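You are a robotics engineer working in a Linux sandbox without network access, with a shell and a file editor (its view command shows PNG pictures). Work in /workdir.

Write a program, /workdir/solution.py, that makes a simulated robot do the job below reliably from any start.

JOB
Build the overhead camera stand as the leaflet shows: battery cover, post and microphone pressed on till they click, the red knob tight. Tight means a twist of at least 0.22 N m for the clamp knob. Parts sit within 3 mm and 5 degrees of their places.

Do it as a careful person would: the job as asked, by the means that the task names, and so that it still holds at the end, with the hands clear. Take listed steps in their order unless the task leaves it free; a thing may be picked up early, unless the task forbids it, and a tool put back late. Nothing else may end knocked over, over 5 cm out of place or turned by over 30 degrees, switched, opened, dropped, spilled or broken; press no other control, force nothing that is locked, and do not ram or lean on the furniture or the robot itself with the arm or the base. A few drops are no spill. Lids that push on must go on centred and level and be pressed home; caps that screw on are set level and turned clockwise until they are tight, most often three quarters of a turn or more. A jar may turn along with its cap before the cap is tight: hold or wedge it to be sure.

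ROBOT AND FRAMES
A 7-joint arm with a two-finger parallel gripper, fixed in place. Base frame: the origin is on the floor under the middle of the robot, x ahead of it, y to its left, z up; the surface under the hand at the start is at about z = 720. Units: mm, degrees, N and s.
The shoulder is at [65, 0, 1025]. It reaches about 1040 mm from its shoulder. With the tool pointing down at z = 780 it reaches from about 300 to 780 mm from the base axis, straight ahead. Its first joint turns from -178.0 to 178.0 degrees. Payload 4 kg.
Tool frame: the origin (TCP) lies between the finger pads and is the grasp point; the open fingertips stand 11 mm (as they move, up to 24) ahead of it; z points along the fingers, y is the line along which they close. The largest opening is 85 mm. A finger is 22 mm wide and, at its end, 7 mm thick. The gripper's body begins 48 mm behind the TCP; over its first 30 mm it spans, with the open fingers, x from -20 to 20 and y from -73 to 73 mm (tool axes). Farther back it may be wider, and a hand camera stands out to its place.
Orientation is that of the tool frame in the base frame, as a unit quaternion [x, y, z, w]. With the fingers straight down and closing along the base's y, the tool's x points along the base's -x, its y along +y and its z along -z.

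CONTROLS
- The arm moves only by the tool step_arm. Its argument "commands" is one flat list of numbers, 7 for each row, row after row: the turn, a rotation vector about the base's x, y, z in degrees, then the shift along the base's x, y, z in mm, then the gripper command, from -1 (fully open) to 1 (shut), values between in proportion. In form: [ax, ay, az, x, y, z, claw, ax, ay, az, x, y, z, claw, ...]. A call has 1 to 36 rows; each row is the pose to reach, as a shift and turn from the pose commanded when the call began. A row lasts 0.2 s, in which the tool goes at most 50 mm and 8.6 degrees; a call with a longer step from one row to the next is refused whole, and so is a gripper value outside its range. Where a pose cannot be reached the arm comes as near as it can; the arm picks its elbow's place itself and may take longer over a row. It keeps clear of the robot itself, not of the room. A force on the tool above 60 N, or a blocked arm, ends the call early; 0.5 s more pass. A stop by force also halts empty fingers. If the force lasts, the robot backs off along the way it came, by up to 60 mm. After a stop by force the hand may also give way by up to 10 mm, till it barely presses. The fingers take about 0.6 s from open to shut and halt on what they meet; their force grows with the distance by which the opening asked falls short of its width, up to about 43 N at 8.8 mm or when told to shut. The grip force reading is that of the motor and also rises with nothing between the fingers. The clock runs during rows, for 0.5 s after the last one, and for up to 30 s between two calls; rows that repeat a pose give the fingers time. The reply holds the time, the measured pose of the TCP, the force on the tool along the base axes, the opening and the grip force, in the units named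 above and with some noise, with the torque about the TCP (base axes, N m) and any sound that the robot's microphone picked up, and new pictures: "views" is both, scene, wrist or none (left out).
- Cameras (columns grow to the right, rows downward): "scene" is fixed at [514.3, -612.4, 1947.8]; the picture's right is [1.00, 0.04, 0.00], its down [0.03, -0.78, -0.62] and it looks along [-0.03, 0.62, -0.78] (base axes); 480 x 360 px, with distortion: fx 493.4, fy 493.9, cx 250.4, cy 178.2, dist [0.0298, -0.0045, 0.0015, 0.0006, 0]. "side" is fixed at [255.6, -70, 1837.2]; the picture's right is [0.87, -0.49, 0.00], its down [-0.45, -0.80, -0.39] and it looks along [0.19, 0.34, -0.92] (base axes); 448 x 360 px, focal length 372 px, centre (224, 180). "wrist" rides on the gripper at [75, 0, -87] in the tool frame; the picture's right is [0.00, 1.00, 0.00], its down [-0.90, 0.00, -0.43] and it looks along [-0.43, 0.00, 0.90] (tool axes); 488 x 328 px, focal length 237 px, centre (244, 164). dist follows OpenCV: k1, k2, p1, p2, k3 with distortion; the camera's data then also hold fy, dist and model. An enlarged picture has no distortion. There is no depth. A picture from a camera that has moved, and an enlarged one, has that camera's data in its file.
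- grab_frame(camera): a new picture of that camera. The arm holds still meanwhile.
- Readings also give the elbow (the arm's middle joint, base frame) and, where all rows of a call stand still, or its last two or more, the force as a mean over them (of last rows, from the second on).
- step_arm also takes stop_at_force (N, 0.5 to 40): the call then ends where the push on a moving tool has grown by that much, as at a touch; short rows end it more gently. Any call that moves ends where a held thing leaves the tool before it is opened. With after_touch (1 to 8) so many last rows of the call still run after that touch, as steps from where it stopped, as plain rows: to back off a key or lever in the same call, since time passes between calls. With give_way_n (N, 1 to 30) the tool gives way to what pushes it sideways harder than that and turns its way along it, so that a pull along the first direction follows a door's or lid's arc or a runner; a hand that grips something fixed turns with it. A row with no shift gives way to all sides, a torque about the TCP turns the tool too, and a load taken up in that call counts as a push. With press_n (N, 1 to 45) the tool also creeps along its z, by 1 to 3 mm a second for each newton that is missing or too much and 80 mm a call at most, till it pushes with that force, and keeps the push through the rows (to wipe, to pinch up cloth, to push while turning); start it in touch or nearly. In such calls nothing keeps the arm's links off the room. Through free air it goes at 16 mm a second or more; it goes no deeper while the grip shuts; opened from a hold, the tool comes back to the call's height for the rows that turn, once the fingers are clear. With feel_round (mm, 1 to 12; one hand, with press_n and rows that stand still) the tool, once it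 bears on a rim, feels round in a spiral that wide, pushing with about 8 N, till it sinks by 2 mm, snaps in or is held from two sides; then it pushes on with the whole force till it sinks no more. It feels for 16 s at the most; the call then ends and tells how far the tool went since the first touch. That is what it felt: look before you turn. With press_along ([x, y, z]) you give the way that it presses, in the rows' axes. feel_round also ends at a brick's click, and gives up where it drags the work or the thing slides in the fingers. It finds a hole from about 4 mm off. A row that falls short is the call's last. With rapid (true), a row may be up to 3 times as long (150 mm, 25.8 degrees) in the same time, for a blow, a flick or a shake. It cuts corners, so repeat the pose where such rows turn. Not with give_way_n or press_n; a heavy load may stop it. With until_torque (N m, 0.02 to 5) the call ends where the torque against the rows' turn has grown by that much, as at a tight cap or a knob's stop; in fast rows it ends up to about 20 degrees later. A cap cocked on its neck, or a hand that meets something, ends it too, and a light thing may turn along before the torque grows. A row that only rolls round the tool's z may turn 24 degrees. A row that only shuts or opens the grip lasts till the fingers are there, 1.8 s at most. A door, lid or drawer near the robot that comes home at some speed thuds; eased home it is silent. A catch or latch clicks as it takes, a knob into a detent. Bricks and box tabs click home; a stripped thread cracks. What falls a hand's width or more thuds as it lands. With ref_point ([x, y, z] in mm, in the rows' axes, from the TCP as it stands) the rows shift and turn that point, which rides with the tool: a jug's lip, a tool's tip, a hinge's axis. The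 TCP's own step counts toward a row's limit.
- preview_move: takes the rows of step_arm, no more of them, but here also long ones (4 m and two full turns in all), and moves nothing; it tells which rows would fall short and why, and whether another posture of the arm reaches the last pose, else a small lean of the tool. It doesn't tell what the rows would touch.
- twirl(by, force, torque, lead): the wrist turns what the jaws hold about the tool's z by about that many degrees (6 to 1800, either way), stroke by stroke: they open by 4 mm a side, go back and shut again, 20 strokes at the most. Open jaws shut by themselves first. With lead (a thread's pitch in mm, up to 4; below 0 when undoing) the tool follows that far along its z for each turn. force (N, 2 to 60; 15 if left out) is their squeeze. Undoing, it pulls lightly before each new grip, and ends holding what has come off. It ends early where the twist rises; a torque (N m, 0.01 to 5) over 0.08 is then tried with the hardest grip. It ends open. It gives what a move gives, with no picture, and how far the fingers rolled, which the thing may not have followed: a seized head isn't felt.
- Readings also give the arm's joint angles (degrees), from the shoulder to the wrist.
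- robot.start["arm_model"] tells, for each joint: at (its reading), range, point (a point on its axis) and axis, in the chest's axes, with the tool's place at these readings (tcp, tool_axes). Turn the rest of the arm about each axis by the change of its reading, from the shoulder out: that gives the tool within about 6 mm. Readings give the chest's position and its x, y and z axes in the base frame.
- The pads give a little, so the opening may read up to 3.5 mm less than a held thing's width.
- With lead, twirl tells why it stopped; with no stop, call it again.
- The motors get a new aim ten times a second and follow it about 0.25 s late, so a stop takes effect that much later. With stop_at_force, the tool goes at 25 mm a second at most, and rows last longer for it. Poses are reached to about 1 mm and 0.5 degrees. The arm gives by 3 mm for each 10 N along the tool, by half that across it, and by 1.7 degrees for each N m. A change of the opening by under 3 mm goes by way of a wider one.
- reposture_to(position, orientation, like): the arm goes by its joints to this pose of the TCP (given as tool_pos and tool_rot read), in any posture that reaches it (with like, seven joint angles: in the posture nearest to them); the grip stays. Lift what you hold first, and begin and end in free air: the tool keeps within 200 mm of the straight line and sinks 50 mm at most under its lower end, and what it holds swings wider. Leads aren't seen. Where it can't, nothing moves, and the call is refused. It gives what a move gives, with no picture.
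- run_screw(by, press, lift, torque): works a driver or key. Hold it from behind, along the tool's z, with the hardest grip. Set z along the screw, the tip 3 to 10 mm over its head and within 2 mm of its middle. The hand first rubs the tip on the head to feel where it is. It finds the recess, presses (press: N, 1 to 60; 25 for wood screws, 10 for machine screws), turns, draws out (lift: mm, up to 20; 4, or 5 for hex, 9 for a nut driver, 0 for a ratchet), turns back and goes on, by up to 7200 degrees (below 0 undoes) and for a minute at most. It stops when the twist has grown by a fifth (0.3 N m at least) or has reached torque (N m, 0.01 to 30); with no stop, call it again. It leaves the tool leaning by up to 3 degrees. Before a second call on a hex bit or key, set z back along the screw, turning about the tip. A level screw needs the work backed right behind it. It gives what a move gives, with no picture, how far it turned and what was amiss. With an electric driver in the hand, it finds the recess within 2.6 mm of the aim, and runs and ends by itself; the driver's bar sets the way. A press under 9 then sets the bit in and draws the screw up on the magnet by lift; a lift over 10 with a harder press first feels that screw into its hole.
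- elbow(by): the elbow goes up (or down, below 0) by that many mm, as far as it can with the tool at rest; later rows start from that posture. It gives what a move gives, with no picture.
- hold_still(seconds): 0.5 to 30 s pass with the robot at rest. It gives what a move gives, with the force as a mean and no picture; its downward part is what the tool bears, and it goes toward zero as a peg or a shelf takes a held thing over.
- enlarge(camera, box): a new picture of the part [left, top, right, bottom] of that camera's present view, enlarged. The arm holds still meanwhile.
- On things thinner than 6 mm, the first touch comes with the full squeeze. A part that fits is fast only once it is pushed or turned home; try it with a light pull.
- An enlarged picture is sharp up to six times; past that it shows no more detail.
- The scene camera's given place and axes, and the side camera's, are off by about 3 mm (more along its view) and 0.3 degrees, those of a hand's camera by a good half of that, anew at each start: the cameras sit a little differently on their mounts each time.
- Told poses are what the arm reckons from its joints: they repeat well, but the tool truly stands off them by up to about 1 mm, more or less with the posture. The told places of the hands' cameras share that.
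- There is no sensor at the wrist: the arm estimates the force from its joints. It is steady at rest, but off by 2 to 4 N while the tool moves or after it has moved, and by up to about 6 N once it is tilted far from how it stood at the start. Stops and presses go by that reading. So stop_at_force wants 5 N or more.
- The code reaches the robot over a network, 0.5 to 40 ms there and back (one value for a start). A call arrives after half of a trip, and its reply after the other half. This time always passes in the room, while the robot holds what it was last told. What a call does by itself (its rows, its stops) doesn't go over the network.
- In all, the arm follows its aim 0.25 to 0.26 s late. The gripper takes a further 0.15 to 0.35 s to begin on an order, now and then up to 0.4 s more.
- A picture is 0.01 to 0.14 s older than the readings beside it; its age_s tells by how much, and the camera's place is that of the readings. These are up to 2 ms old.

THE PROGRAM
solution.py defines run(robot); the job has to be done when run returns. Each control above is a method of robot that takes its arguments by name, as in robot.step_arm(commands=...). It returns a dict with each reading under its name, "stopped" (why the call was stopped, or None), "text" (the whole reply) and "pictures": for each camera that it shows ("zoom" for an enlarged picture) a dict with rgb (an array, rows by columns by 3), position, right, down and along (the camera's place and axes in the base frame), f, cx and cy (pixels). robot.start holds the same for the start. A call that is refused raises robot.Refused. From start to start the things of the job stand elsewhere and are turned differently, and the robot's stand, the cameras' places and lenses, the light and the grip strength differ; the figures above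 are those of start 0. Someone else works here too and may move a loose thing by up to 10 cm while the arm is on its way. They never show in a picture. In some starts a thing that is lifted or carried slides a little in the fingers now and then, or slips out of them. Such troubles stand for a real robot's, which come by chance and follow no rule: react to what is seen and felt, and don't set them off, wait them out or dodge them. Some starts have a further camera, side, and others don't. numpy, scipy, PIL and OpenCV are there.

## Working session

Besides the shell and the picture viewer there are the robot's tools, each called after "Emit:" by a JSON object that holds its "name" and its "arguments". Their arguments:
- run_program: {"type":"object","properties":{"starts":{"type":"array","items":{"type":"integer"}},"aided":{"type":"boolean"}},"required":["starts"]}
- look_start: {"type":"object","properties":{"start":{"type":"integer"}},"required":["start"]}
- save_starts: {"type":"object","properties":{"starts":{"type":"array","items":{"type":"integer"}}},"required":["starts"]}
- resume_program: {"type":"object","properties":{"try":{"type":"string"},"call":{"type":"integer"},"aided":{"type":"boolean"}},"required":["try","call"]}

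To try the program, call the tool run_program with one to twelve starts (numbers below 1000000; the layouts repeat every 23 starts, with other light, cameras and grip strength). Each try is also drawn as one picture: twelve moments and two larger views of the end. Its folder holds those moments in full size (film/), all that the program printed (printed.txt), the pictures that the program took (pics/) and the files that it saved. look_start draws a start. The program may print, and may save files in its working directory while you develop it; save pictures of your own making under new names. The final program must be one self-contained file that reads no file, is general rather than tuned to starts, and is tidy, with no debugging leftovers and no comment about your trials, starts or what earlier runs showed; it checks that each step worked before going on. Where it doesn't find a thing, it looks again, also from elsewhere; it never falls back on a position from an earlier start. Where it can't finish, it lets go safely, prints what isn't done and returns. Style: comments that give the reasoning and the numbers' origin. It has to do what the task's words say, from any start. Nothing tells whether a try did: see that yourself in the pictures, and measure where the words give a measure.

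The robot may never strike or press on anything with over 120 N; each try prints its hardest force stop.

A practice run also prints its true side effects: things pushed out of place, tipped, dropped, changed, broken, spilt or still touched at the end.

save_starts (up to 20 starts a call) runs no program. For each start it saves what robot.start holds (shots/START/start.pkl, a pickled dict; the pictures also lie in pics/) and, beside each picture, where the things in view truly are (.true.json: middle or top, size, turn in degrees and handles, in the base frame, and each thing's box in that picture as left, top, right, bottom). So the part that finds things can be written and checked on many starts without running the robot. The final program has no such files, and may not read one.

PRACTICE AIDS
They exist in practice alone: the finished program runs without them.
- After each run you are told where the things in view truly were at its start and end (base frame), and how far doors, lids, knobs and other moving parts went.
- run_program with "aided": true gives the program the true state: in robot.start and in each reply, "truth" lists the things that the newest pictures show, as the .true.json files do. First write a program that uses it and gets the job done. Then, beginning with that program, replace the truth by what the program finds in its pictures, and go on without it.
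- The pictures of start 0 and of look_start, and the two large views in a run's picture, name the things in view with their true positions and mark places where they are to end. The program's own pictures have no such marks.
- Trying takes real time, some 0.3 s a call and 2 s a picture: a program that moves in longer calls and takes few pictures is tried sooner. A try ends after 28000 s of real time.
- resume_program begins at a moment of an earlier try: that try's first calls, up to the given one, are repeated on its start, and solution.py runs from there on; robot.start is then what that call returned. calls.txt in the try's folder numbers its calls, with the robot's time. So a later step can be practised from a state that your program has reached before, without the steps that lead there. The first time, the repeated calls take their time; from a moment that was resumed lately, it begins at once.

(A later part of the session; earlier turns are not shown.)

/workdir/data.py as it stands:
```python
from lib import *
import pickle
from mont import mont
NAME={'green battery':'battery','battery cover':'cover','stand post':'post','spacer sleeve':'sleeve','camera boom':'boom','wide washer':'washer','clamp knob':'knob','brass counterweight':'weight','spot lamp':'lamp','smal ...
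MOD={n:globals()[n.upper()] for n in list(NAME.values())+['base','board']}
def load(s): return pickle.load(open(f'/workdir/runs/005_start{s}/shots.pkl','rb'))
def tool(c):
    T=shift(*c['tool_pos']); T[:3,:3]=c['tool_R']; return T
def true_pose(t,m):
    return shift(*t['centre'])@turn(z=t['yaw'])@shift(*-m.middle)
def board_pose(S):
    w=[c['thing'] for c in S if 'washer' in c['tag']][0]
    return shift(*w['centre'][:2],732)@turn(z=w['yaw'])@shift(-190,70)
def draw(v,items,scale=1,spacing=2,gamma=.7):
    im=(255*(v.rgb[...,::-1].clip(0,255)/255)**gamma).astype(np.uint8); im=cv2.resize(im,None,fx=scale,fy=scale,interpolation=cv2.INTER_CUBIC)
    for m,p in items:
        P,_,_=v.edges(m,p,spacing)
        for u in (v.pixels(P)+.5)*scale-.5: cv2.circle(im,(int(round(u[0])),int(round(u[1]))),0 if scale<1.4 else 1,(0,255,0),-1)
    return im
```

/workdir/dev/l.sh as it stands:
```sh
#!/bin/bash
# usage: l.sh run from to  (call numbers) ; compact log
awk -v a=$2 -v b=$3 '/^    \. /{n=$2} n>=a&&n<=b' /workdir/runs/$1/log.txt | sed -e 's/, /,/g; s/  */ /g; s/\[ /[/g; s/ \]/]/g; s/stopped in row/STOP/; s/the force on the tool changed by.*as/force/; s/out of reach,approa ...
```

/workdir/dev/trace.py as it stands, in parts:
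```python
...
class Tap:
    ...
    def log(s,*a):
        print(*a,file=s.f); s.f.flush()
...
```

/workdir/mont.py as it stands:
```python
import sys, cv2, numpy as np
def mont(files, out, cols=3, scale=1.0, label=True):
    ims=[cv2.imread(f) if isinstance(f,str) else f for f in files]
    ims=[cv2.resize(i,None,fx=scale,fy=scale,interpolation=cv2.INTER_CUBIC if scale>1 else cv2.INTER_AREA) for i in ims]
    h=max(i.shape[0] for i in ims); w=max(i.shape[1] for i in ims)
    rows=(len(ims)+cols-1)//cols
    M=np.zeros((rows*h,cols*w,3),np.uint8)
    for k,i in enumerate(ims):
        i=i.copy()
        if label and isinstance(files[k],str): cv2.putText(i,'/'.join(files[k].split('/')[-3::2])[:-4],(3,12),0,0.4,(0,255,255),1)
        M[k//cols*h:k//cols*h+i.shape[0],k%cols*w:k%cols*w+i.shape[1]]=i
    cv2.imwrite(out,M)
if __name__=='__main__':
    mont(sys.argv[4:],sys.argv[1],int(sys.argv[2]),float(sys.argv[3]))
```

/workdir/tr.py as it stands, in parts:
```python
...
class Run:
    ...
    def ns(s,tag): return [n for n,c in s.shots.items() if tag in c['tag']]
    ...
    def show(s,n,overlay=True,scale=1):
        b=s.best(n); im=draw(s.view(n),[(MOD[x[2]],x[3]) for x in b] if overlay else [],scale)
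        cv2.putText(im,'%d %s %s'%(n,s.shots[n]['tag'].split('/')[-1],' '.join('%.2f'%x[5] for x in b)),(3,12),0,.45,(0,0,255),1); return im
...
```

```bash
cd /workdir && grep -n "> do boom" runs/018_start4/log.txt | head -3;  awk '/> do boom/{c++} c==1' runs/018_start4/log.txt | cut -c1-200 | sed 's/ j \[[^]]*\]//' ; for s in 0 3 7 1 2; do grep -A6 "> pick boom" runs/018_start$s/log.txt | grep -o "pick boom.*\| w [0-9.]* [0-9.]*" | tr '\n' ' '; echo; done
```

```text
272:> do boom @ 168
293:> do boom @ 179
314:> do boom @ 190
> do boom @ 168
 > fetch boom @ 168
    . 169 step 6 t 262.8 [429.0, 111.5, 964.6] F [0.9, 1.6, -0.6] Mz -0.02 w 45.5 0.1  
    . 171 step 27 t 268.9 [362.4, 132.3, 956.6] F [0.0, -1.2, 0.3] Mz -0.06 w 45.5 0.0  
       match boom 0.76 ERR [-2.7 -0.3 -0.1] tilt 0.8/0 yaw 128.8/129.0
       match boom 0.76 ERR [-2.6 -0.1 -0.2] tilt 0.0/0 yaw 128.8/129.0
  < look_closely boom = True cpu 1 
  < fitting_grip boom = grip(pitch 0 tcp [ 0.  0. 43.] open 59 lift [ 0.  0. 35.]) cpu 0 
  > pick boom grip(pitch 0 tcp [ 0.  0. 43.] open 59 lift [ 0.  0. 35.]) @ 172
    . 173 step 23 t 274.3 [449.7, 101.8, 815.6] F [-0.4, 1.4, 0.6] Mz 0.1 w 59.7 0.0  
       match boom 0.76 ERR [-1.9  0.1  0. ] tilt 0.1/0 yaw 128.8/129.0
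    . 175 step 5 9.0 t 275.9 [449.5, 102.5, 795.3] F [0.1, 1.2, 1.2] Mz -0.08 w 59.7 0.0  
    . 176 step 6 9.0 t 277.6 [450.5, 101.8, 774.9] F [-0.8, 1.7, 0.5] Mz 0.03 w 59.7 0.0  
    . 177 step 2 t 279.3 [451.3, 102.3, 776.8] F [0.2, 2.8, 4.5] Mz -0.15 w 0.0 25.8  
    . 178 step 2 t 281.3 [451.1, 102.3, 777.2] F [-1.1, 0.9, 1.4] Mz -0.04 w 58.9 0.1  
    . 179 step 3 t 282.4 [450.1, 102.7, 815.9] F [1.3, 1.8, -0.1] Mz -0.32 w 58.9 0.0  
  ! pick SETBACK the fingers closed on something else than its width
 ! fetch SETBACK the fingers closed on something else than its width
! do SETBACK the fingers closed on something else than its width
> let_go the fingers closed on something else than its width @ 179
< let_go the fingers closed on something else than its width = None cpu 0 
pick boom grip(pitch 0 tcp [ 0.  0. 43.] open 59 lift [ 0.  0. 35.]) @ 187  w 59.6 0.1  w 59.6 0.1  w 59.6 0.1  w 0.0 33.2  w 58.8 0.1 pick boom grip(pitch 0 tcp [ 0.  0. 43.] open 59 lift [ 0.  0. 35.]) @ 198  w 58.8 0.0  w 58.8 0.0  w 58.8 0.1  w 6.7 42.9  w 59.6 0.2 pick boom grip(pitch 40 tcp [11.  0. 29.] open 59 lift [ 0.  0. 35.]) @ 213  w 59.1 0.0  w 59.1 0.0  w 59.6 0.1  w 36.1 42.9  w 36.1 43.4 pick boom grip(pitch 0 tcp [ 0.  0. 43.] open 59 lift [ 0.  0. 35.]) @ 231  w 59.1 0.0  w 59.1 0.0  w 59.1 0.0  w 0.0 34.5  w 0.0 34.8 pick boom grip(pitch 0 tcp [ 0.  0. 43.] open 59 lift [ 0.  0. 35.]) @ 247  w 59.1 0.2  w 59.1 0.1  w 59.1 0.1  w 0.0 33.1  w 58.8 0.1 
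pick boom grip(pitch 0 tcp [ 0.  0. 43.] open 59 lift [ 0.  0. 35.]) @ 191  w 59.5 0.1  w 59.5 0.0  w 59.5 0.0  w 5.8 31.9  w 59.2 0.1 pick boom grip(pitch 20 tcp [ 5.  0. 29.] open 59 lift [ 0.  0. 35.]) @ 206  w 59.2 0.1  w 59.2 0.0  w 59.2 0.0  w 35.8 34.3  w 35.8 34.3 pick boom grip(pitch 0 tcp [ 0.  0. 43.] open 59 lift [ 0.  0. 35.]) @ 224  w 59.5 0.1  w 59.5 0.1  w 59.5 0.1  w 35.8 33.9  w 35.8 33.9 
pick boom grip(pitch 0 tcp [ 0.  0. 43.] open 59 lift [ 0.  0. 35.]) @ 177  w 59.5 0.1  w 59.5 0.0  w 59.5 0.0  w 35.8 41.9  w 35.8 41.8 
pick boom grip(pitch 0 tcp [ 0.  0. 43.] open 59 lift [ 0.  0. 35.]) @ 274  w 59.5 0.1  w 59.5 0.1  w 59.5 0.0  w 35.8 23.2  w 35.8 23.2 
pick boom grip(pitch 0 tcp [ 0.  0. 43.] open 59 lift [-28.  28.  15.]) @ 374  w 58.8 0.1  w 58.8 0.0  w 58.8 0.0  w 36.0 20.1  w 36.0 20.0 
```

```bash
cd /workdir && for s in 2 1 3; do echo == $s; awk '/> do foam/{c++} c>=1' runs/018_start$s/log.txt | sed 's/ j \[[^]]*\]//; s/, /,/g; s/  */ /g; s/ Mz [-0-9.]*//' | grep -v "match foam 0.[012]" | awk '/> pick foam/{p=1} p' | cut -c1-150 | head -42; done
```

```text
== 2
 > pick foam grip(pitch 0 tcp [ 0. 0. 36.] open 58 lift [ 0. 0. 35.]) @ 676
 . 677 step 13 t 1122.1 [544.9,-348.3,805.4] F [1.3,-1.5,-1.8] w 58.0 0.1 
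 match foam 0.63 ERR [ 0. -0.5 -0.4] tilt 0.0/0 yaw 64.0/30.0
 . 679 step 5 9.0 t 1123.7 [544.5,-348.1,780.1] F [0.8,-0.5,0.7] w 57.6 0.1 
 . 680 step 7 9.0 t 1125.6 [544.1,-348.2,754.7] F [0.7,-1.4,0.1] w 57.6 0.1 
 . 681 step 2 t 1127.1 [544.6,-348.6,755.4] F [-0.2,-1.6,-0.4] w 31.3 1.0 
 . 682 step 5 t 1128.7 [544.0,-348.5,791.1] F [0.3,-1.0,-0.3] w 31.6 1.1 
 < pick foam = None cpu 0 
 < fetch foam = None cpu 1 
 > take_aim foam @ 682
 . 683 step 28 t 1135.0 [510.4,140.1,872.7] F [1.3,-0.6,0.2] w 31.6 1.1 
 match foam 0.44 ERR [-0.3 0.2 -0.2] tilt 0.7/0 yaw 179.6/145.0
 match foam 0.47 ERR [-0.6 -0.6 -2.4] tilt 3.6/0 yaw 179.6/145.0
 match foam 0.41 ERR [1.5 0.7 0.7] tilt 9.9/0 yaw 179.3/145.0
 < look_at_held = None cpu 0 held [-0.8 -0.5 35.9] [0.7 0.1]
 < take_aim foam = [536.7 155. 828.9]/179 cpu 0 ERR [ 0.4 0.4 -0.6] tilt 0.4/0 yaw -90.4/-79.0
 > lower foam [536.7 155. 828.9]/179 @ 686
 . 687 step 2 t 1136.2 [537.0,154.7,874.9] F [0.2,-2.5,-0.5] w 31.6 0.7 
 . 688 step 3 t 1137.3 [537.0,154.5,866.6] F [0.6,-1.3,0.1] w 31.6 1.0 
 . 689 step 2 t 1138.2 [536.5,155.1,859.0] F [1.4,-0.7,0.6] w 31.6 0.8 
 . 690 step 16 6.0 t 1140.9 [535.7,154.9,845.1] F [0.5,-0.1,-0.7] w 31.6 1.3 stopped in row 11: the held thing left the tool; the command 
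 ! lower SETBACK stopped in row 11: the held thing left the tool; the commanded pose is now the measured one
! do SETBACK stopped in row 11: the held thing left the tool; the commanded pose is now the measured one
> let_go stopped in row 11: the held thing left the tool; the commanded pose is now the measured one @ 690
 > release 30 @ 690
 . 691 step 2 t 1142.2 [535.6,154.8,846.0] F [0.2,-0.4,-0.8] w 46.4 0.1 
 . 692 step 3 t 1143.5 [535.9,154.7,876.0] F [0.5,-1.4,-2.0] w 46.4 0.1 
 < release 30 = None cpu 0 
< let_go stopped in row 11: the held thing left the tool; the commanded pose is now the measured one = None cpu 0 
> do foam @ 692
 > fetch foam @ 692
 . 693 step 5 t 1145.2 [587.0,171.8,1031.4] F [0.1,-0.5,-1.2] w 46.4 0.1 
 . 695 step 14 t 1148.7 [436.8,179.0,1019.5] F [1.8,-0.5,-2.5] w 46.4 0.1 
 < search foam = 0.27 [563.6 132.8 748.3]/11 cpu 2 ERR [ 29.7 -19.1 -45.1] tilt 10.7/0 yaw 56.7/147.0
 . 697 step 8 t 1153.2 [520.8,156.8,916.3] F [0.9,-1.2,-0.4] w 46.4 0.0 
 . 699 step 29 t 1159.7 [513.9,69.5,900.9] F [-0.6,-1.2,-0.7] w 46.4 0.1 
 < search foam = 0.15 [563.6 136.7 746.2]/5 cpu 1 ERR [ 28. -16.7 -46.8] tilt 4.5/0 yaw 77.0/147.0
 < look_closely foam = False cpu 2 
 < look_round [535. 155. 829.] = None cpu 4 
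 . 701 step 12 t 1164.1 [492.4,107.7,1050.3] F [1.1,-1.5,-0.7] w 46.4 0.1 
 . 703 step 6 t 1166.0 [502.2,-85.3,1050.4] F [1.2,-0.3,-0.9] w 46.4 0.1 
 . 705 step 6 t 1167.8 [511.4,-272.5,1050.3] F [1.8,0.0,-0.9] w 46.4 0.1 
== 1
 > pick foam grip(pitch 0 tcp [ 0. 0. 36.] open 58 lift [ 0. 0. 35.]) @ 692
 . 693 step 14 t 1289.5 [679.9,271.6,817.5] F [-0.8,1.0,-0.7] w 57.9 0.0 
 match foam 0.66 ERR [ 0.6 0.2 -0.5] tilt 0.0/0 yaw 36.5/-105.0
 . 695 step 5 9.0 t 1291.1 [679.7,271.0,792.3] F [-0.3,-0.2,-0.4] w 57.6 0.1 
 . 696 step 7 9.0 t 1293.0 [679.6,271.5,767.3] F [-1.3,-0.3,0.5] w 57.6 0.0 
 . 697 step 2 t 1294.3 [679.6,271.5,767.3] F [-1.3,0.0,0.0] w 31.4 0.4 
 . 698 step 5 t 1295.8 [679.8,271.4,802.9] F [-0.4,-0.8,0.1] w 31.4 0.2 
 < pick foam = None cpu 0 
 < fetch foam = None cpu 2 
 > take_aim foam @ 698
 . 699 step 27 t 1301.8 [296.5,424.5,872.6] F [-1.0,-0.7,0.0] w 31.4 0.8 
 match foam 0.46 ERR [-0.2 1. -0.2] tilt 0.6/0 yaw 89.9/-52.0
 match foam 0.53 ERR [ 0.3 0.3 -2. ] tilt 3.6/0 yaw 89.9/-52.0
 match foam 0.61 ERR [ -2.5 -10.1 -5. ] tilt 46.8/0 yaw 96.4/-52.0
 match foam 0.61 ERR [ -2.5 -10.1 -5. ] tilt 46.8/0 yaw 96.4/-52.0
 < look_at_held = None cpu 0 held [-26.7 0.2 34.1] [42. -0.1]
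 < take_aim foam = [301.7 446.9 835.6]/132 cpu 0 ERR [ 0.7 0.9 -0.6] tilt 0.5/0 yaw -45.1/-35.0
 > lower foam [301.7 446.9 835.6]/132 @ 702
 ! lower SETBACK there is no free way for the hand
! do SETBACK there is no free way for the hand
> let_go there is no free way for the hand @ 702
 > set_down @ 702
 match foam 0.62 ERR [ -2.5 -10.1 -4.9] tilt 46.8/0 yaw 96.4/-52.0
 match foam 0.62 ERR [ -2.5 -10.1 -4.9] tilt 46.8/0 yaw 96.4/-52.0
 match foam 0.62 ERR [ -2.5 -10.1 -4.9] tilt 46.8/0 yaw 96.4/-52.0
 < look_at_held = None cpu 0 held [-26.8 0.2 34.1] [42. -0.1]
 . 704 step 18 t 1306.5 [162.1,451.6,804.6] F [-2.8,-2.8,-3.9] w 31.4 0.9 
 . 705 elbo 0 200 t 1309.5 [162.1,451.3,804.4] F [-2.5,-1.0,-2.8] w 31.4 1.8 {'out of reach,approached as far as the arm can': 'row 1'}
 match foam 0.64 ERR [ 4.2 -0.7 -11.3] tilt 0.2/47 yaw 179.8/47.0
 match foam 0.63 ERR [ 4.2 -0.7 -11.1] tilt 0.2/47 yaw 179.8/47.0
 < look_at_held = None cpu 0 held [-27.2 0.6 33.6] [42.1 -0.2]
 . 707 step 2 t 1310.5 [162.4,451.3,804.3] F [-2.8,-0.9,-3.3] w 31.4 1.1 
 . 708 step 3 t 1311.6 [161.8,450.2,782.4] F [-2.6,-1.1,-2.5] w 31.4 1.2 
 . 709 step 5 6.0 t 1313.1 [162.2,451.1,774.1] F [-2.6,-1.5,-2.1] w 31.4 0.9 
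 > release 60 @ 709
 . 710 step 2 t 1314.4 [162.1,451.0,774.1] F [-2.3,-1.2,-1.8] w 45.1 0.1 
 . 711 step 5 t 1315.9 [204.3,439.6,814.6] F [-2.7,-0.8,-2.8] w 45.1 0.0 
 < release 60 = None cpu 0 
 < set_down = None cpu 0 
< let_go there is no free way for the hand = None cpu 0 
> do foam @ 711
 > fetch foam @ 711
== 3
 > pick foam grip(pitch 0 tcp [ 0. 0. 36.] open 58 lift [ 0. 0. 35.]) @ 532
 . 533 step 7 t 889.7 [543.3,-51.9,818.4] F [0.8,1.2,-0.6] w 58.9 0.1 
 match foam 0.57 ERR [-0.7 0.6 0.2] tilt 0.0/0 yaw 7.7/68.0
 . 535 step 5 9.0 t 891.3 [543.7,-52.5,793.0] F [-0.2,0.5,1.2] w 58.9 0.1 
 . 536 step 7 9.0 t 893.2 [542.6,-51.7,767.7] F [-0.5,0.6,1.0] w 58.9 0.1 
 . 537 step 2 t 894.5 [543.3,-52.2,768.0] F [-0.4,1.4,0.8] w 31.4 0.7 
 . 538 step 5 t 896.1 [542.7,-52.3,804.0] F [0.0,0.5,-1.4] w 31.4 1.7 
 < pick foam = None cpu 0 
 < fetch foam = None cpu 4 
 > take_aim foam @ 538
 . 539 step 16 t 899.9 [366.4,282.3,873.6] F [0.4,0.1,-0.8] w 31.4 2.1 
 match foam 0.49 ERR [-0.8 0.3 1.1] tilt 1.3/0 yaw 90.3/151.0
 match foam 0.58 ERR [-0.7 -1.1 -1.1] tilt 0.5/0 yaw 90.3/151.0
 match foam 0.58 ERR [-0.7 -1.1 -1.1] tilt 0.5/0 yaw 90.3/151.0
 match foam 0.61 ERR [0.7 4.3 9.1] tilt 51.6/0 yaw 98.5/151.0
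 < look_at_held = None cpu 0 held [-0.4 -0. 39.7] [ 0.2 -0.1]
 < take_aim foam = [374.1 311.3 833.2]/179 cpu 0 ERR [-0.1 0.4 -0. ] tilt 0.4/0 yaw -45.1/-21.0
 > lower foam [374.1 311.3 833.2]/179 @ 542
 . 543 step 2 t 901.1 [373.4,311.8,878.8] F [-0.5,1.0,0.2] w 31.4 1.1 
 . 544 step 3 t 902.2 [373.8,311.6,871.1] F [-0.3,0.9,1.2] w 31.4 2.3 
 . 545 step 2 t 903.2 [374.3,310.8,863.7] F [-0.8,2.0,1.4] w 31.4 1.5 
 . 546 step 16 6.0 t 906.9 [374.1,311.7,835.5] F [-0.8,1.1,5.4] w 31.7 2.5 
 < lower foam = True cpu 0 
 > release 53 @ 546
 . 547 step 2 t 908.6 [374.1,311.6,835.1] F [-0.3,1.2,1.2] w 46.1 0.2 
 . 548 step 4 t 910.0 [373.6,311.3,887.2] F [-0.5,-0.7,-2.0] w 46.1 0.0 
 < release 53 = None cpu 0 
 > inspect foam [373.9 311.3 793.5]/0 @ 548
 . 549 step 3 t 911.2 [376.2,345.3,937.2] F [0.1,0.1,-0.2] w 46.1 0.0 
 . 551 step 14 t 914.7 [406.1,303.3,936.9] F [-1.5,1.1,-0.8] w 46.1 0.0 
 match foam 0.70 ERR [0. 0.6 0.7] tilt 0.2/0 yaw -45.1/151.0
 match foam 0.69 ERR [0. 0.6 0.7] tilt 0.2/0 yaw -117.0/151.0
 match foam 0.52 ERR [ 0.1 0.7 -5.2] tilt 179.2/0 yaw -130.8/151.0
 < inspect foam = True cpu 0 
< do foam = None cpu 5 
```

```bash
cd /workdir && OMP_NUM_THREADS=1 python3 tr.py 018_start7 444 -444 -511 018_start1 foam/look_at_held 018_start2 foam/look_at_held 018_start3 foam/look_at_held
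```

```text
(no output)
```

View /workdir/tmp/v.png

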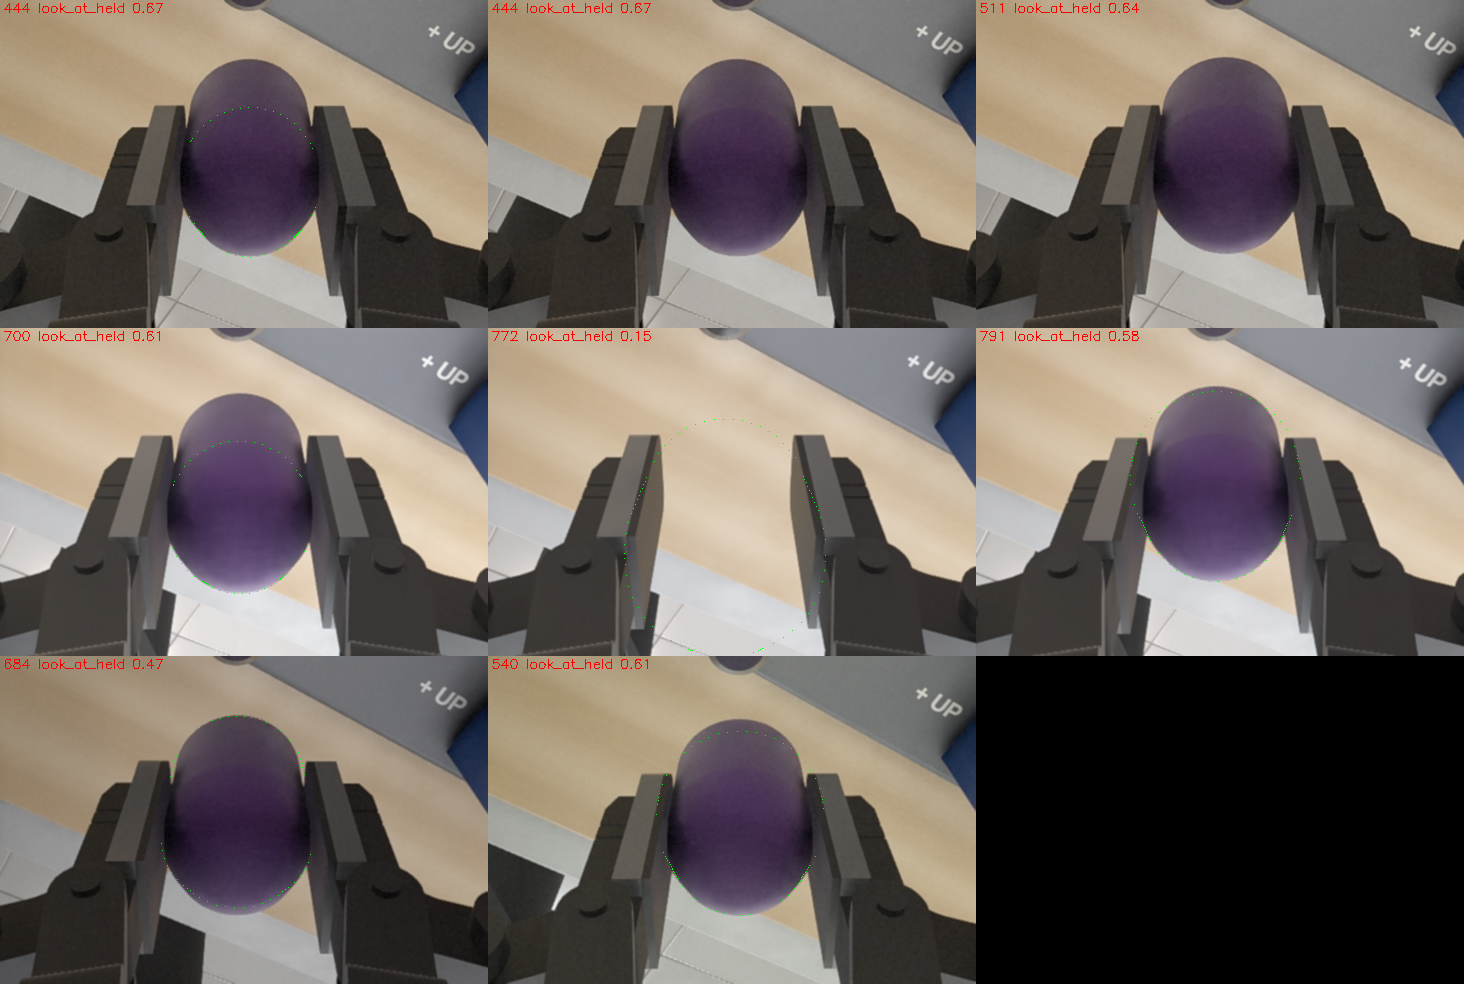

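```bash
cd /workdir && cat data.py | head -40; cat meas.py | head -30; cat > tmp/q.py <<'E'
from tr import *
R=Run('018_start7')
for n in (457,459,461,466,469):
    print(n,[t for t in R.shots[n]['truth'] if 'foam' in t['name']])
mont([R.show(n,o,2) for n in (459,461,466) for o in (True,False)],'tmp/v.png',2)
E
OMP_NUM_THREADS=1 python3 -c "exec(open('tmp/q.py').read())"
```

```text
from lib import *
import pickle
from mont import mont
NAME={'green battery':'battery','battery cover':'cover','stand post':'post','spacer sleeve':'sleeve','camera boom':'boom','wide washer':'washer','clamp knob':'knob','brass counterweight':'weight','spot lamp':'lamp','small camera':'camera','pencil microphone':'mic','foam windscreen':'foam'}
MOD={n:globals()[n.upper()] for n in list(NAME.values())+['base','board']}
def load(s): return pickle.load(open(f'/workdir/runs/005_start{s}/shots.pkl','rb'))
def tool(c):
    T=shift(*c['tool_pos']); T[:3,:3]=c['tool_R']; return T
def true_pose(t,m):
    return shift(*t['centre'])@turn(z=t['yaw'])@shift(*-m.middle)
def board_pose(S):
    w=[c['thing'] for c in S if 'washer' in c['tag']][0]
    return shift(*w['centre'][:2],732)@turn(z=w['yaw'])@shift(-190,70)
def draw(v,items,scale=1,spacing=2,gamma=.7):
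    im=(255*(v.rgb[...,::-1].clip(0,255)/255)**gamma).astype(np.uint8); im=cv2.resize(im,None,fx=scale,fy=scale,interpolation=cv2.INTER_CUBIC)
    for m,p in items:
        P,_,_=v.edges(m,p,spacing)
        for u in (v.pixels(P)+.5)*scale-.5: cv2.circle(im,(int(round(u[0])),int(round(u[1]))),0 if scale<1.4 else 1,(0,255,0),-1)
    return im
import pickle,numpy as np,cv2
from mont import mont
def proj(c,P):
    q=(P-c['position'])@np.array([c['right'],c['down'],c['along']]).T
    return np.stack([c['cx']+c['f']*q[...,0]/q[...,2],c['cy']+c['f']*q[...,1]/q[...,2]],-1)
def rect(c,o,ex,ey,xr,yr,s=5,step=10,gamma=1,grid=True):
    xs=np.arange(xr[0]*s,xr[1]*s)/s; ys=np.arange(yr[0]*s,yr[1]*s)/s
    P=np.array(o)+xs[None,:,None]*np.array(ex)+ys[:,None,None]*np.array(ey)
    uv=proj(c,P).astype(np.float32)-.5
    im=cv2.remap(c['rgb'][...,::-1].copy(),uv[...,0],uv[...,1],cv2.INTER_CUBIC)
    im=(255*(im/255.)**gamma).astype(np.uint8)
    ov=im.copy()
    for x in range(int(np.ceil(xr[0]/step))*step,xr[1],step):
        X=int((x-xr[0])*s); cv2.line(ov,(X,0),(X,9999 if grid else 10),(255,255,0),1)
    for y in range(int(np.ceil(yr[0]/step))*step,yr[1],step):
        Y=int((y-yr[0])*s); cv2.line(ov,(0,Y),(9999 if grid else 10,Y),(255,255,0),1)
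    im=cv2.addWeighted(im,.75,ov,.25,0)
    for x in range(int(np.ceil(xr[0]/step))*step,xr[1],step): cv2.putText(im,str(x),(int((x-xr[0])*s)-8,10),0,.35,(0,255,255))
    for y in range(int(np.ceil(yr[0]/step))*step,yr[1],step): cv2.putText(im,str(y),(0,int((y-yr[0])*s)+4),0,.35,(0,255,255))
    return im
457 [{'name': 'foam windscreen', 'centre': [199.0, 411.0, 748.0], 'size': [34.0, 34.0, 40.0], 'yaw': -112.0, 'tilt': 90, 'foot_top_z': [728.0, 769.0]}]
459 [{'name': 'foam windscreen', 'centre': [199.0, 411.0, 748.0], 'size': [34.0, 34.0, 40.0], 'yaw': -112.0, 'tilt': 90, 'foot_top_z': [728.0, 769.0]}]
461 [{'name': 'foam windscreen', 'centre': [199.0, 411.0, 748.0], 'size': [34.0, 34.0, 40.0], 'yaw': -112.0, 'tilt': 90, 'foot_top_z': [728.0, 769.0]}]
466 [{'name': 'foam windscreen', 'centre': [199.0, 410.0, 783.0], 'size': [34.0, 34.0, 40.0], 'yaw': -107.0, 'tilt': 91, 'foot_top_z': [762.0, 804.0]}]
469 [{'name': 'foam windscreen', 'centre': [192.0, 416.0, 781.0], 'size': [34.0, 34.0, 40.0], 'yaw': 180.0, 'tilt': 3, 'foot_top_z': [759.0, 802.0]}]
```

View /workdir/tmp/v.png

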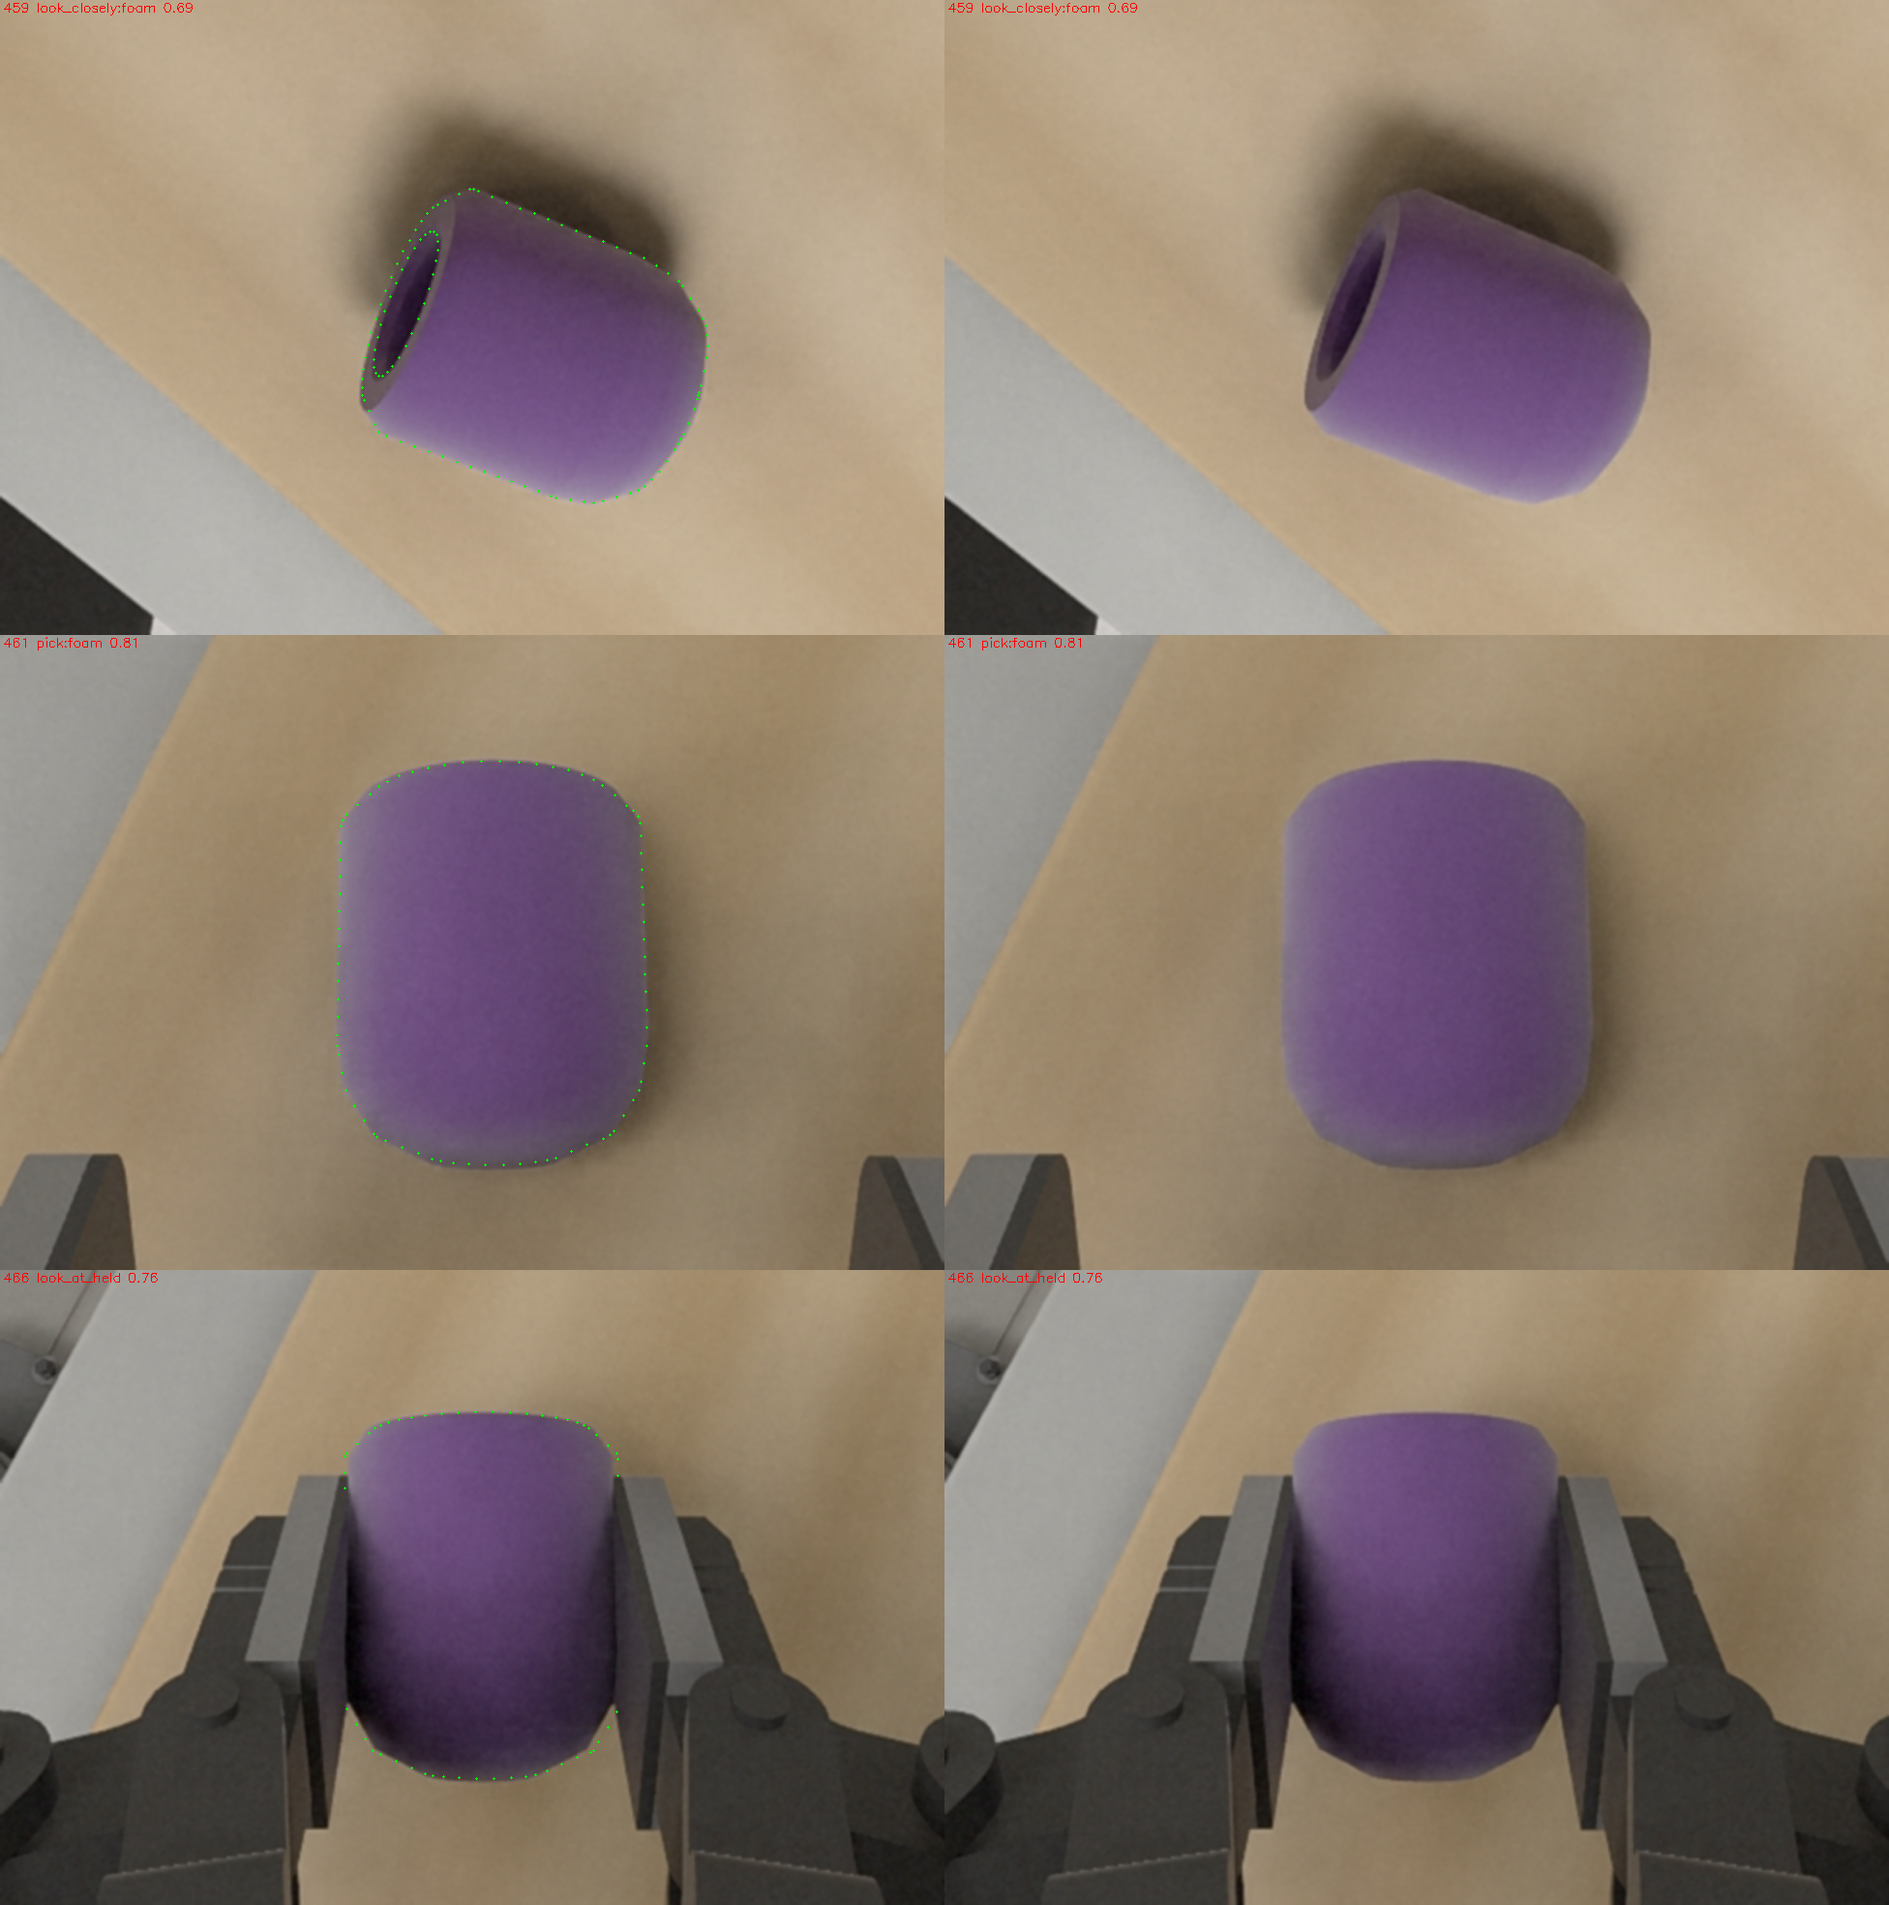

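```bash
cd /workdir && cat > dev/s.sh <<'E'
#!/bin/bash
# usage: s.sh run part [maxlines] : story of one part without the moves
awk -v p="> do $2" 'index($0,"> do ")==1{on=index($0,p)==1} on' /workdir/runs/$1/log.txt | awk '!/^    \. / || /stopped|heard|reach/' | grep -v "^ *< \(pick\|release\|fetch\|let_go\|set_down\|do\)\|^ *> \(fetch\|release\|let_go\)\|! \(fetch\|do\)${M:-\|match}" | sed 's/ j \[[^]]*\]//; s/, /,/g; s/  */ /g; s/ Mz [-0-9.]*//; s/\[ /[/g; s/ cpu [0-9]//; s/= None//; s/out of reach,approached as far as the arm can/OOR/' | cut -c1-150 | head -${3:-60}
E
chmod +x dev/s.sh; dev/s.sh 018_start2 cover; echo; dev/s.sh 018_start1 "first b"; echo; grep -m3 -n "camera" runs/018_start1/log.txt | cut -c1-150; dev/s.sh 018_start1 camera | grep camera | head -30
```

```text
> do cover @ 88
 < look_closely cover = True 
 < fitting_grip cover  
 < righting cover = grip(pitch 90 tcp [-0. -5. 29.] open 85 lift [0. 0. 35.]) 90 
 > pick cover grip(pitch 90 tcp [-0. -5. 29.] open 85 lift [0. 0. 35.]) @ 94
 > set_down 90 @ 100
 < look_at_held  held [29.6 -0.3 -4.9] [-57.3 0.1]
 ! set_down SETBACK there is no way to set it down
 > set_down @ 101
 < look_at_held  held [29.7 -0.4 -5. ] [-57.3 0.1]
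 ! set_down SETBACK there is no way to set it down
> do cover @ 104
 < search cover = 0.80 [540.5 470.3 740.7]/90 ERR [0.7 0.3 -0.3] tilt 90.0/90 yaw 179.7/0.0
 < look_round [538. 498. 777.]  
 < look_closely cover = True 
 < fitting_grip cover  
 < righting cover = grip(pitch 90 tcp [-0. -5. 29.] open 85 lift [0. 0. 35.]) 90 
 > pick cover grip(pitch 90 tcp [-0. -5. 29.] open 85 lift [0. 0. 35.]) @ 114
 . 116 elbo 0 200 t 199.7 [540.1,498.9,806.8] F [-0.1,-0.9,-0.2] w 85.2 0.2 {'OOR': 'row 1'}
 > set_down 90 @ 121
 < look_at_held  held [28.6 -0.1 -4.5] [-57.3 0.2]
 < look_at_held  held [28.9 -0.2 -4.7] [-57.3 0.2]
 < look_closely cover = True 
 < fitting_grip cover  
 < righting cover = grip(pitch 50 tcp [0. 1. 30.] open 85 lift [0. 0. 35.]) 0 
 > pick cover grip(pitch 50 tcp [0. 1. 30.] open 85 lift [0. 0. 35.]) @ 135
 > set_down 0 @ 141
 < look_at_held  held [-21.9 0.2 20.5] [43.5 -0.2]
 . 144 elbo 0 200 t 247.2 [429.9,520.4,780.0] F [-1.0,-2.4,-0.7] w 73.6 19.8 {'OOR': 'row 1'}
 < look_at_held  held [-21.3 0.2 20.2] [44. -0.2]
 < look_closely cover = True 
 < fitting_grip cover  
 < righting cover = grip(pitch 130 tcp [-0. -1. 28.] open 85 lift [0. 0. 35.]) 90 
 > pick cover grip(pitch 130 tcp [-0. -1. 28.] open 85 lift [0. 0. 35.]) @ 154
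 . 156 elbo 0 200 t 265.2 [475.2,494.8,789.8] F [0.9,-1.1,-0.3] w 85.2 0.0 {'OOR': 'row 1'}
 ! pick SETBACK it has been moved
> do cover @ 157
 . 163 elbo 0 200 t 278.5 [435.3,473.0,912.6] F [-0.2,-1.0,-0.1] w 85.2 0.1 {'OOR': 'row 1'}
 < search cover = 0.00 None 
 < look_closely cover = False 
 < search cover = 0.86 [529.7 502.3 775.5]/180 ERR [0.7 -0.7 -0.5] tilt 180.0/180 yaw -116.5/64.0
 < look_round [432. 520. 748.]  
 < look_closely cover = True 
 < fitting_grip cover  
 < righting cover = grip(pitch 140 tcp [0. 1. 28.] open 85 lift [0. 0. 35.]) 90 
 > pick cover grip(pitch 140 tcp [0. 1. 28.] open 85 lift [0. 0. 35.]) @ 174
 > set_down 90 @ 180
 < look_at_held  held [-19.3 -0.2 -21.1] [37. 0.3]
 . 183 elbo 0 200 t 308.5 [430.7,520.6,771.9] F [0.4,-0.7,-0.2] w 73.6 19.8 {'OOR': 'row 1'}
 < look_at_held  held [-17.9 -0.4 -21.6] [36.5 0.4]
 < look_closely cover = True 
 < fitting_grip cover  
 < righting cover = grip(pitch 50 tcp [0. 1. 30.] open 85 lift [0. 0. 35.]) 0 
 > pick cover grip(pitch 50 tcp [0. 1. 30.] open 85 lift [0. 0. 35.]) @ 195
 > set_down 0 @ 201
 < look_at_held  held [-22.2 0. 20.4] [43.6 0. ]
 . 204 elbo 0 200 t 342.6 [430.7,520.9,779.8] F [-0.4,-0.2,-0.5] w 73.3 19.9 {'OOR': 'row 1'}
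 < look_at_held  held [-21.2 0.2 20.4] [44. 0.]
 < look_closely cover = True 
 < fitting_grip cover  

> do first battery @ 61
 . 67 elbo 0 200 t 145.3 [114.6,692.0,879.1] F [-1.6,1.1,0.4] w 85.1 0.0 {'OOR': 'row 1'}
 < look_closely first battery = True 
 < fitting_grip first battery  
 < righting first battery = grip(pitch 100 tcp [-14. 0. 22.] open 50 lift [0. 0. 35.]) 90 
 > pick first battery grip(pitch 100 tcp [-14. 0. 22.] open 50 lift [0. 0. 35.]) @ 68
 > set_down 90 @ 74
 < look_at_held  held [-23.7 0.5 9.7] [56.4 0.1]
 < look_at_held  held [-24.2 0.7 9.3] [56.4 0.1]
 ! set_down SETBACK there is no way to set it down
 > set_down @ 77
 < look_at_held  held [-24.1 0.8 9.1] [56.4 0. ]
 ! set_down SETBACK there is no way to set it down
> do first battery @ 80
 < search first battery = 0.66 [263.2 499.4 744.4]/90 ERR [1.7 1.2 -0.6] tilt 90.0/90 yaw 150.2/-121.0
 < search camera = 0.33 [203.9 301.5 763.8]/1801 ERR [-314.1 235.5 -12.4] tilt 180.0/0 yaw -44.8/6.0
 < search camera = 0.55 [269.9 338.4 744. ]/846 ERR [-233.1 288.6 -7.8] tilt 84.4/0 yaw 137.2/6.0
 < search camera = 0.26 [227.2 281.3 758. ]/167 ERR [-286.6 212.5 -17.6] tilt 166.9/0 yaw -50.9/6.0
 < search camera = 0.24 [223.5 280.2 726.3]/20 ERR [-290.2 220.5 -6.9] tilt 20.1/0 yaw 136.2/6.0
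 < look_closely camera = False3 
 < look_round [241. 509. 775.] 5 
 . 104 elbo 0 200 t 238.4 [276.5,475.6,894.6] F [-1.0,-0.5,-1.2] w 39.7 0.2 {'OOR': 'row 1'}
 . 109 elbo 0 200 t 248.2 [217.6,509.4,900.9] F [0.0,0.8,-0.1] w 39.7 0.1 {'OOR': 'row 1'}
 < look_closely first battery = True 
 < fitting_grip first battery  
 < righting first battery = grip(pitch 90 tcp [-14. 0. 25.] open 50 lift [0. 0. 35.]) 90 
 > pick first battery grip(pitch 90 tcp [-14. 0. 25.] open 50 lift [0. 0. 35.]) @ 110
 > set_down 90 @ 116
 < look_at_held  held [-24.3 0.5 13.6] [57.3 0.3]
 < look_at_held  held [-24.4 -0.1 13.5] [57.3 0.5]
 < look_closely first battery = True 
 < fitting_grip first battery  
 < righting first battery = grip(pitch 60 tcp [-15. 0. 33.] open 50 lift [0. 0. 35.]) 0 
 > pick first battery grip(pitch 60 tcp [-15. 0. 33.] open 50 lift [0. 0. 35.]) @ 130
 > set_down 0 @ 136
 < look_at_held  held [-20.6 0.4 29.1] [49.5 -0.3]
 . 139 elbo 0 200 t 302.2 [-29.4,618.3,782.4] F [-1.7,2.9,2.3] w 25.6 23.4 {'OOR': 'row 1'}
 < look_at_held  held [-18.7 -0.2 29.7] [49.4 -0.2]
 < look_closely first battery = True 
 < fitting_grip first battery = grip(pitch 0 tcp [0. 0. 49.] open 50 lift [0. 0. 35.]) 
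 > pick first battery grip(pitch 0 tcp [0. 0. 49.] open 50 lift [0. 0. 35.]) @ 149
 > take_aim first battery @ 155
 < look_at_held  held [0.4 0.1 48.9] [0.5 0.2]
 < take_aim first battery = [401.9 353.4 792.7]/179 ERR [0.8 0.6 -0.1] tilt 0.1/0 yaw -45.1/-45.0
 > lower first battery [401.9 353.4 792.7]/179 @ 159
 < lower first battery = True 
 > inspect first battery [402.8 353.8 743.8]/0 @ 165
 < inspect first battery = True 

34: < search camera = 0.26 [933.   30.8 753.3]/164 cpu 10 ERR [412.6 -29.6 -22. ] tilt 164.0/0 yaw -37.5/6.0
45:       match camera 0.09 ERR [415.  -25.5 -20.2] tilt 173.4/0 yaw -45.1/6.0
46:  < search camera = 0.53 [1003.3   93.7  763. ]/169 cpu 9 ERR [489.   25.5 -12.7] tilt 168.6/0 yaw -49.3/6.0
> do camera @ 481
 < search camera = 0.31 [117.2 406.5 748.5]/90 ERR [-417.2 325.6 -5.5] tilt 90.0/0 yaw 47.0/6.0
 < search camera = 0.17 [90. 410.7 759.3]/1004 ERR [-443.4 329.3 1.6] tilt 99.7/0 yaw 81.5/6.0
 < look_closely camera = False5 
 < search camera = 0.25 [927.3 52.6 763.7]/1805 ERR [409.3 -13.4 -12.4] tilt 180.0/0 yaw -135.2/6.0
 < search camera = 0.16 [1015.9 19.7 740.4]/904 ERR [480.7 -60.2 -13.6] tilt 90.0/0 yaw -50.9/6.0
 < look_closely camera = False5 
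 camera MISSING
> do camera @ 523
 < search camera = 0.22 [866.4 -10.6 720.7]/121 ERR [352. -73.5 -11.6] tilt 12.3/0 yaw 45.3/6.0
 < search camera = 0.25 [1006.1 21.7 740.4]/90 ERR [477.2 -63.6 -13.6] tilt 90.0/0 yaw -29.7/6.0
 < search camera = 0.27 [815.9 -70.3 745.3]/101 ERR [313.3 -121. -12.9] tilt 101.0/0 yaw 136.0/6.0
 < search camera = 0.21 [882.9 -6.1 745.1]/1110 ERR [350.3 -86.7 -17. ] tilt 111.4/0 yaw -45.1/6.0
 < look_closely camera = False6 
 < search camera = 0.25 [929.2 31.9 757.5]/1655 ERR [408.9 -28.9 -17.9] tilt 165.2/0 yaw -38.5/6.0
 < search camera = 0.47 [865. -48.1 749.4]/104 ERR [362.1 -98.7 -9.9] tilt 103.8/0 yaw 135.3/6.0
 < search camera = 0.25 [948.6 -55.7 725. ]/422 ERR [444.8 -125.6 -12.5] tilt 41.9/0 yaw -17.4/6.0
 < search camera = 0.75 [801.8 -112.8 754.8]/98 ERR [299.3 -163.3 -2.3] tilt 98.1/0 yaw -159.9/6.0
 < look_closely camera = False6 
 camera MISSING
> do camera @ 582
 < search camera = 0.50 [619. -174.5 763.7]/180 ERR [101. -240.5 -12.4] tilt 180.0/0 yaw -134.5/6.0
 < search camera = 0.16 [681.2 -172.1 761.7]/174 ERR [161.9 -240.2 -14.3] tilt 173.6/0 yaw -44.4/6.0
 < look_closely camera = False 
 < search camera = 0.85 [519.1 67.2 731.5]/0 ERR [1.1 1.2 -0.3] tilt 0.0/0 yaw 5.5/6.0
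 camera [519.1 67.2 731.5]/0 ERR [1.1 1.2 -0.3] tilt 0.0/0 yaw 5.5/6.0
 < look_closely camera = True 
 < fitting_grip camera = grip(pitch 0 tcp [0. 0. 48.] open 66 lift [0. 0. 35.]) 
 > pick camera grip(pitch 0 tcp [0. 0. 48.] open 66 lift [0. 0. 35.]) @ 620
 > take_aim camera @ 626
```

```bash
cd /workdir && dev/l.sh 018_start2 128 135 150 | grep match;  dev/l.sh 018_start2 88 94 150 | grep match; dev/l.sh 018_start2 189 195 150 | grep match; cat > tmp/q.py <<'E'
from tr import *
R=Run('018_start2')
mont([R.show(n) for n in R.ns('look_closely:cover') if 88<n<95 or 128<n<136]+[Run('018_start1').show(n,False) for n in Run('018_start1').ns('survey')[:12:2]],'tmp/v.png',3)
E
OMP_NUM_THREADS=1 python3 -c "exec(open('tmp/q.py').read())"
```

```text
 match cover 0.68 ERR [-0.2 -0.4 0.2] tilt 89.9/90 yaw -119.3/61.0
 match cover 0.76 ERR [-0.3 -0.5 0.2] tilt 91.7/90 yaw 60.6/61.0
 match cover 0.40 ERR [-0.4 -0.3 -0.1] tilt 90.0/90 yaw 60.5/61.0
 match cover 0.52 ERR [0. 0.3 0.4] tilt 91.0/90 yaw 0.4/1.0
 match cover 0.84 ERR [0. 0.3 0.3] tilt 89.5/90 yaw -179.6/1.0
 match cover 0.82 ERR [0.1 0.4 -0.1] tilt 90.0/90 yaw -179.6/1.0
 match cover 0.71 ERR [0.7 -0.2 -0.] tilt 89.7/90 yaw -134.7/46.0
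 match cover 0.82 ERR [0.8 -0.2 -0.] tilt 91.6/90 yaw 45.2/46.0
 match cover 0.46 ERR [0.6 -0.1 -0.2] tilt 90.0/90 yaw 45.2/46.0
```

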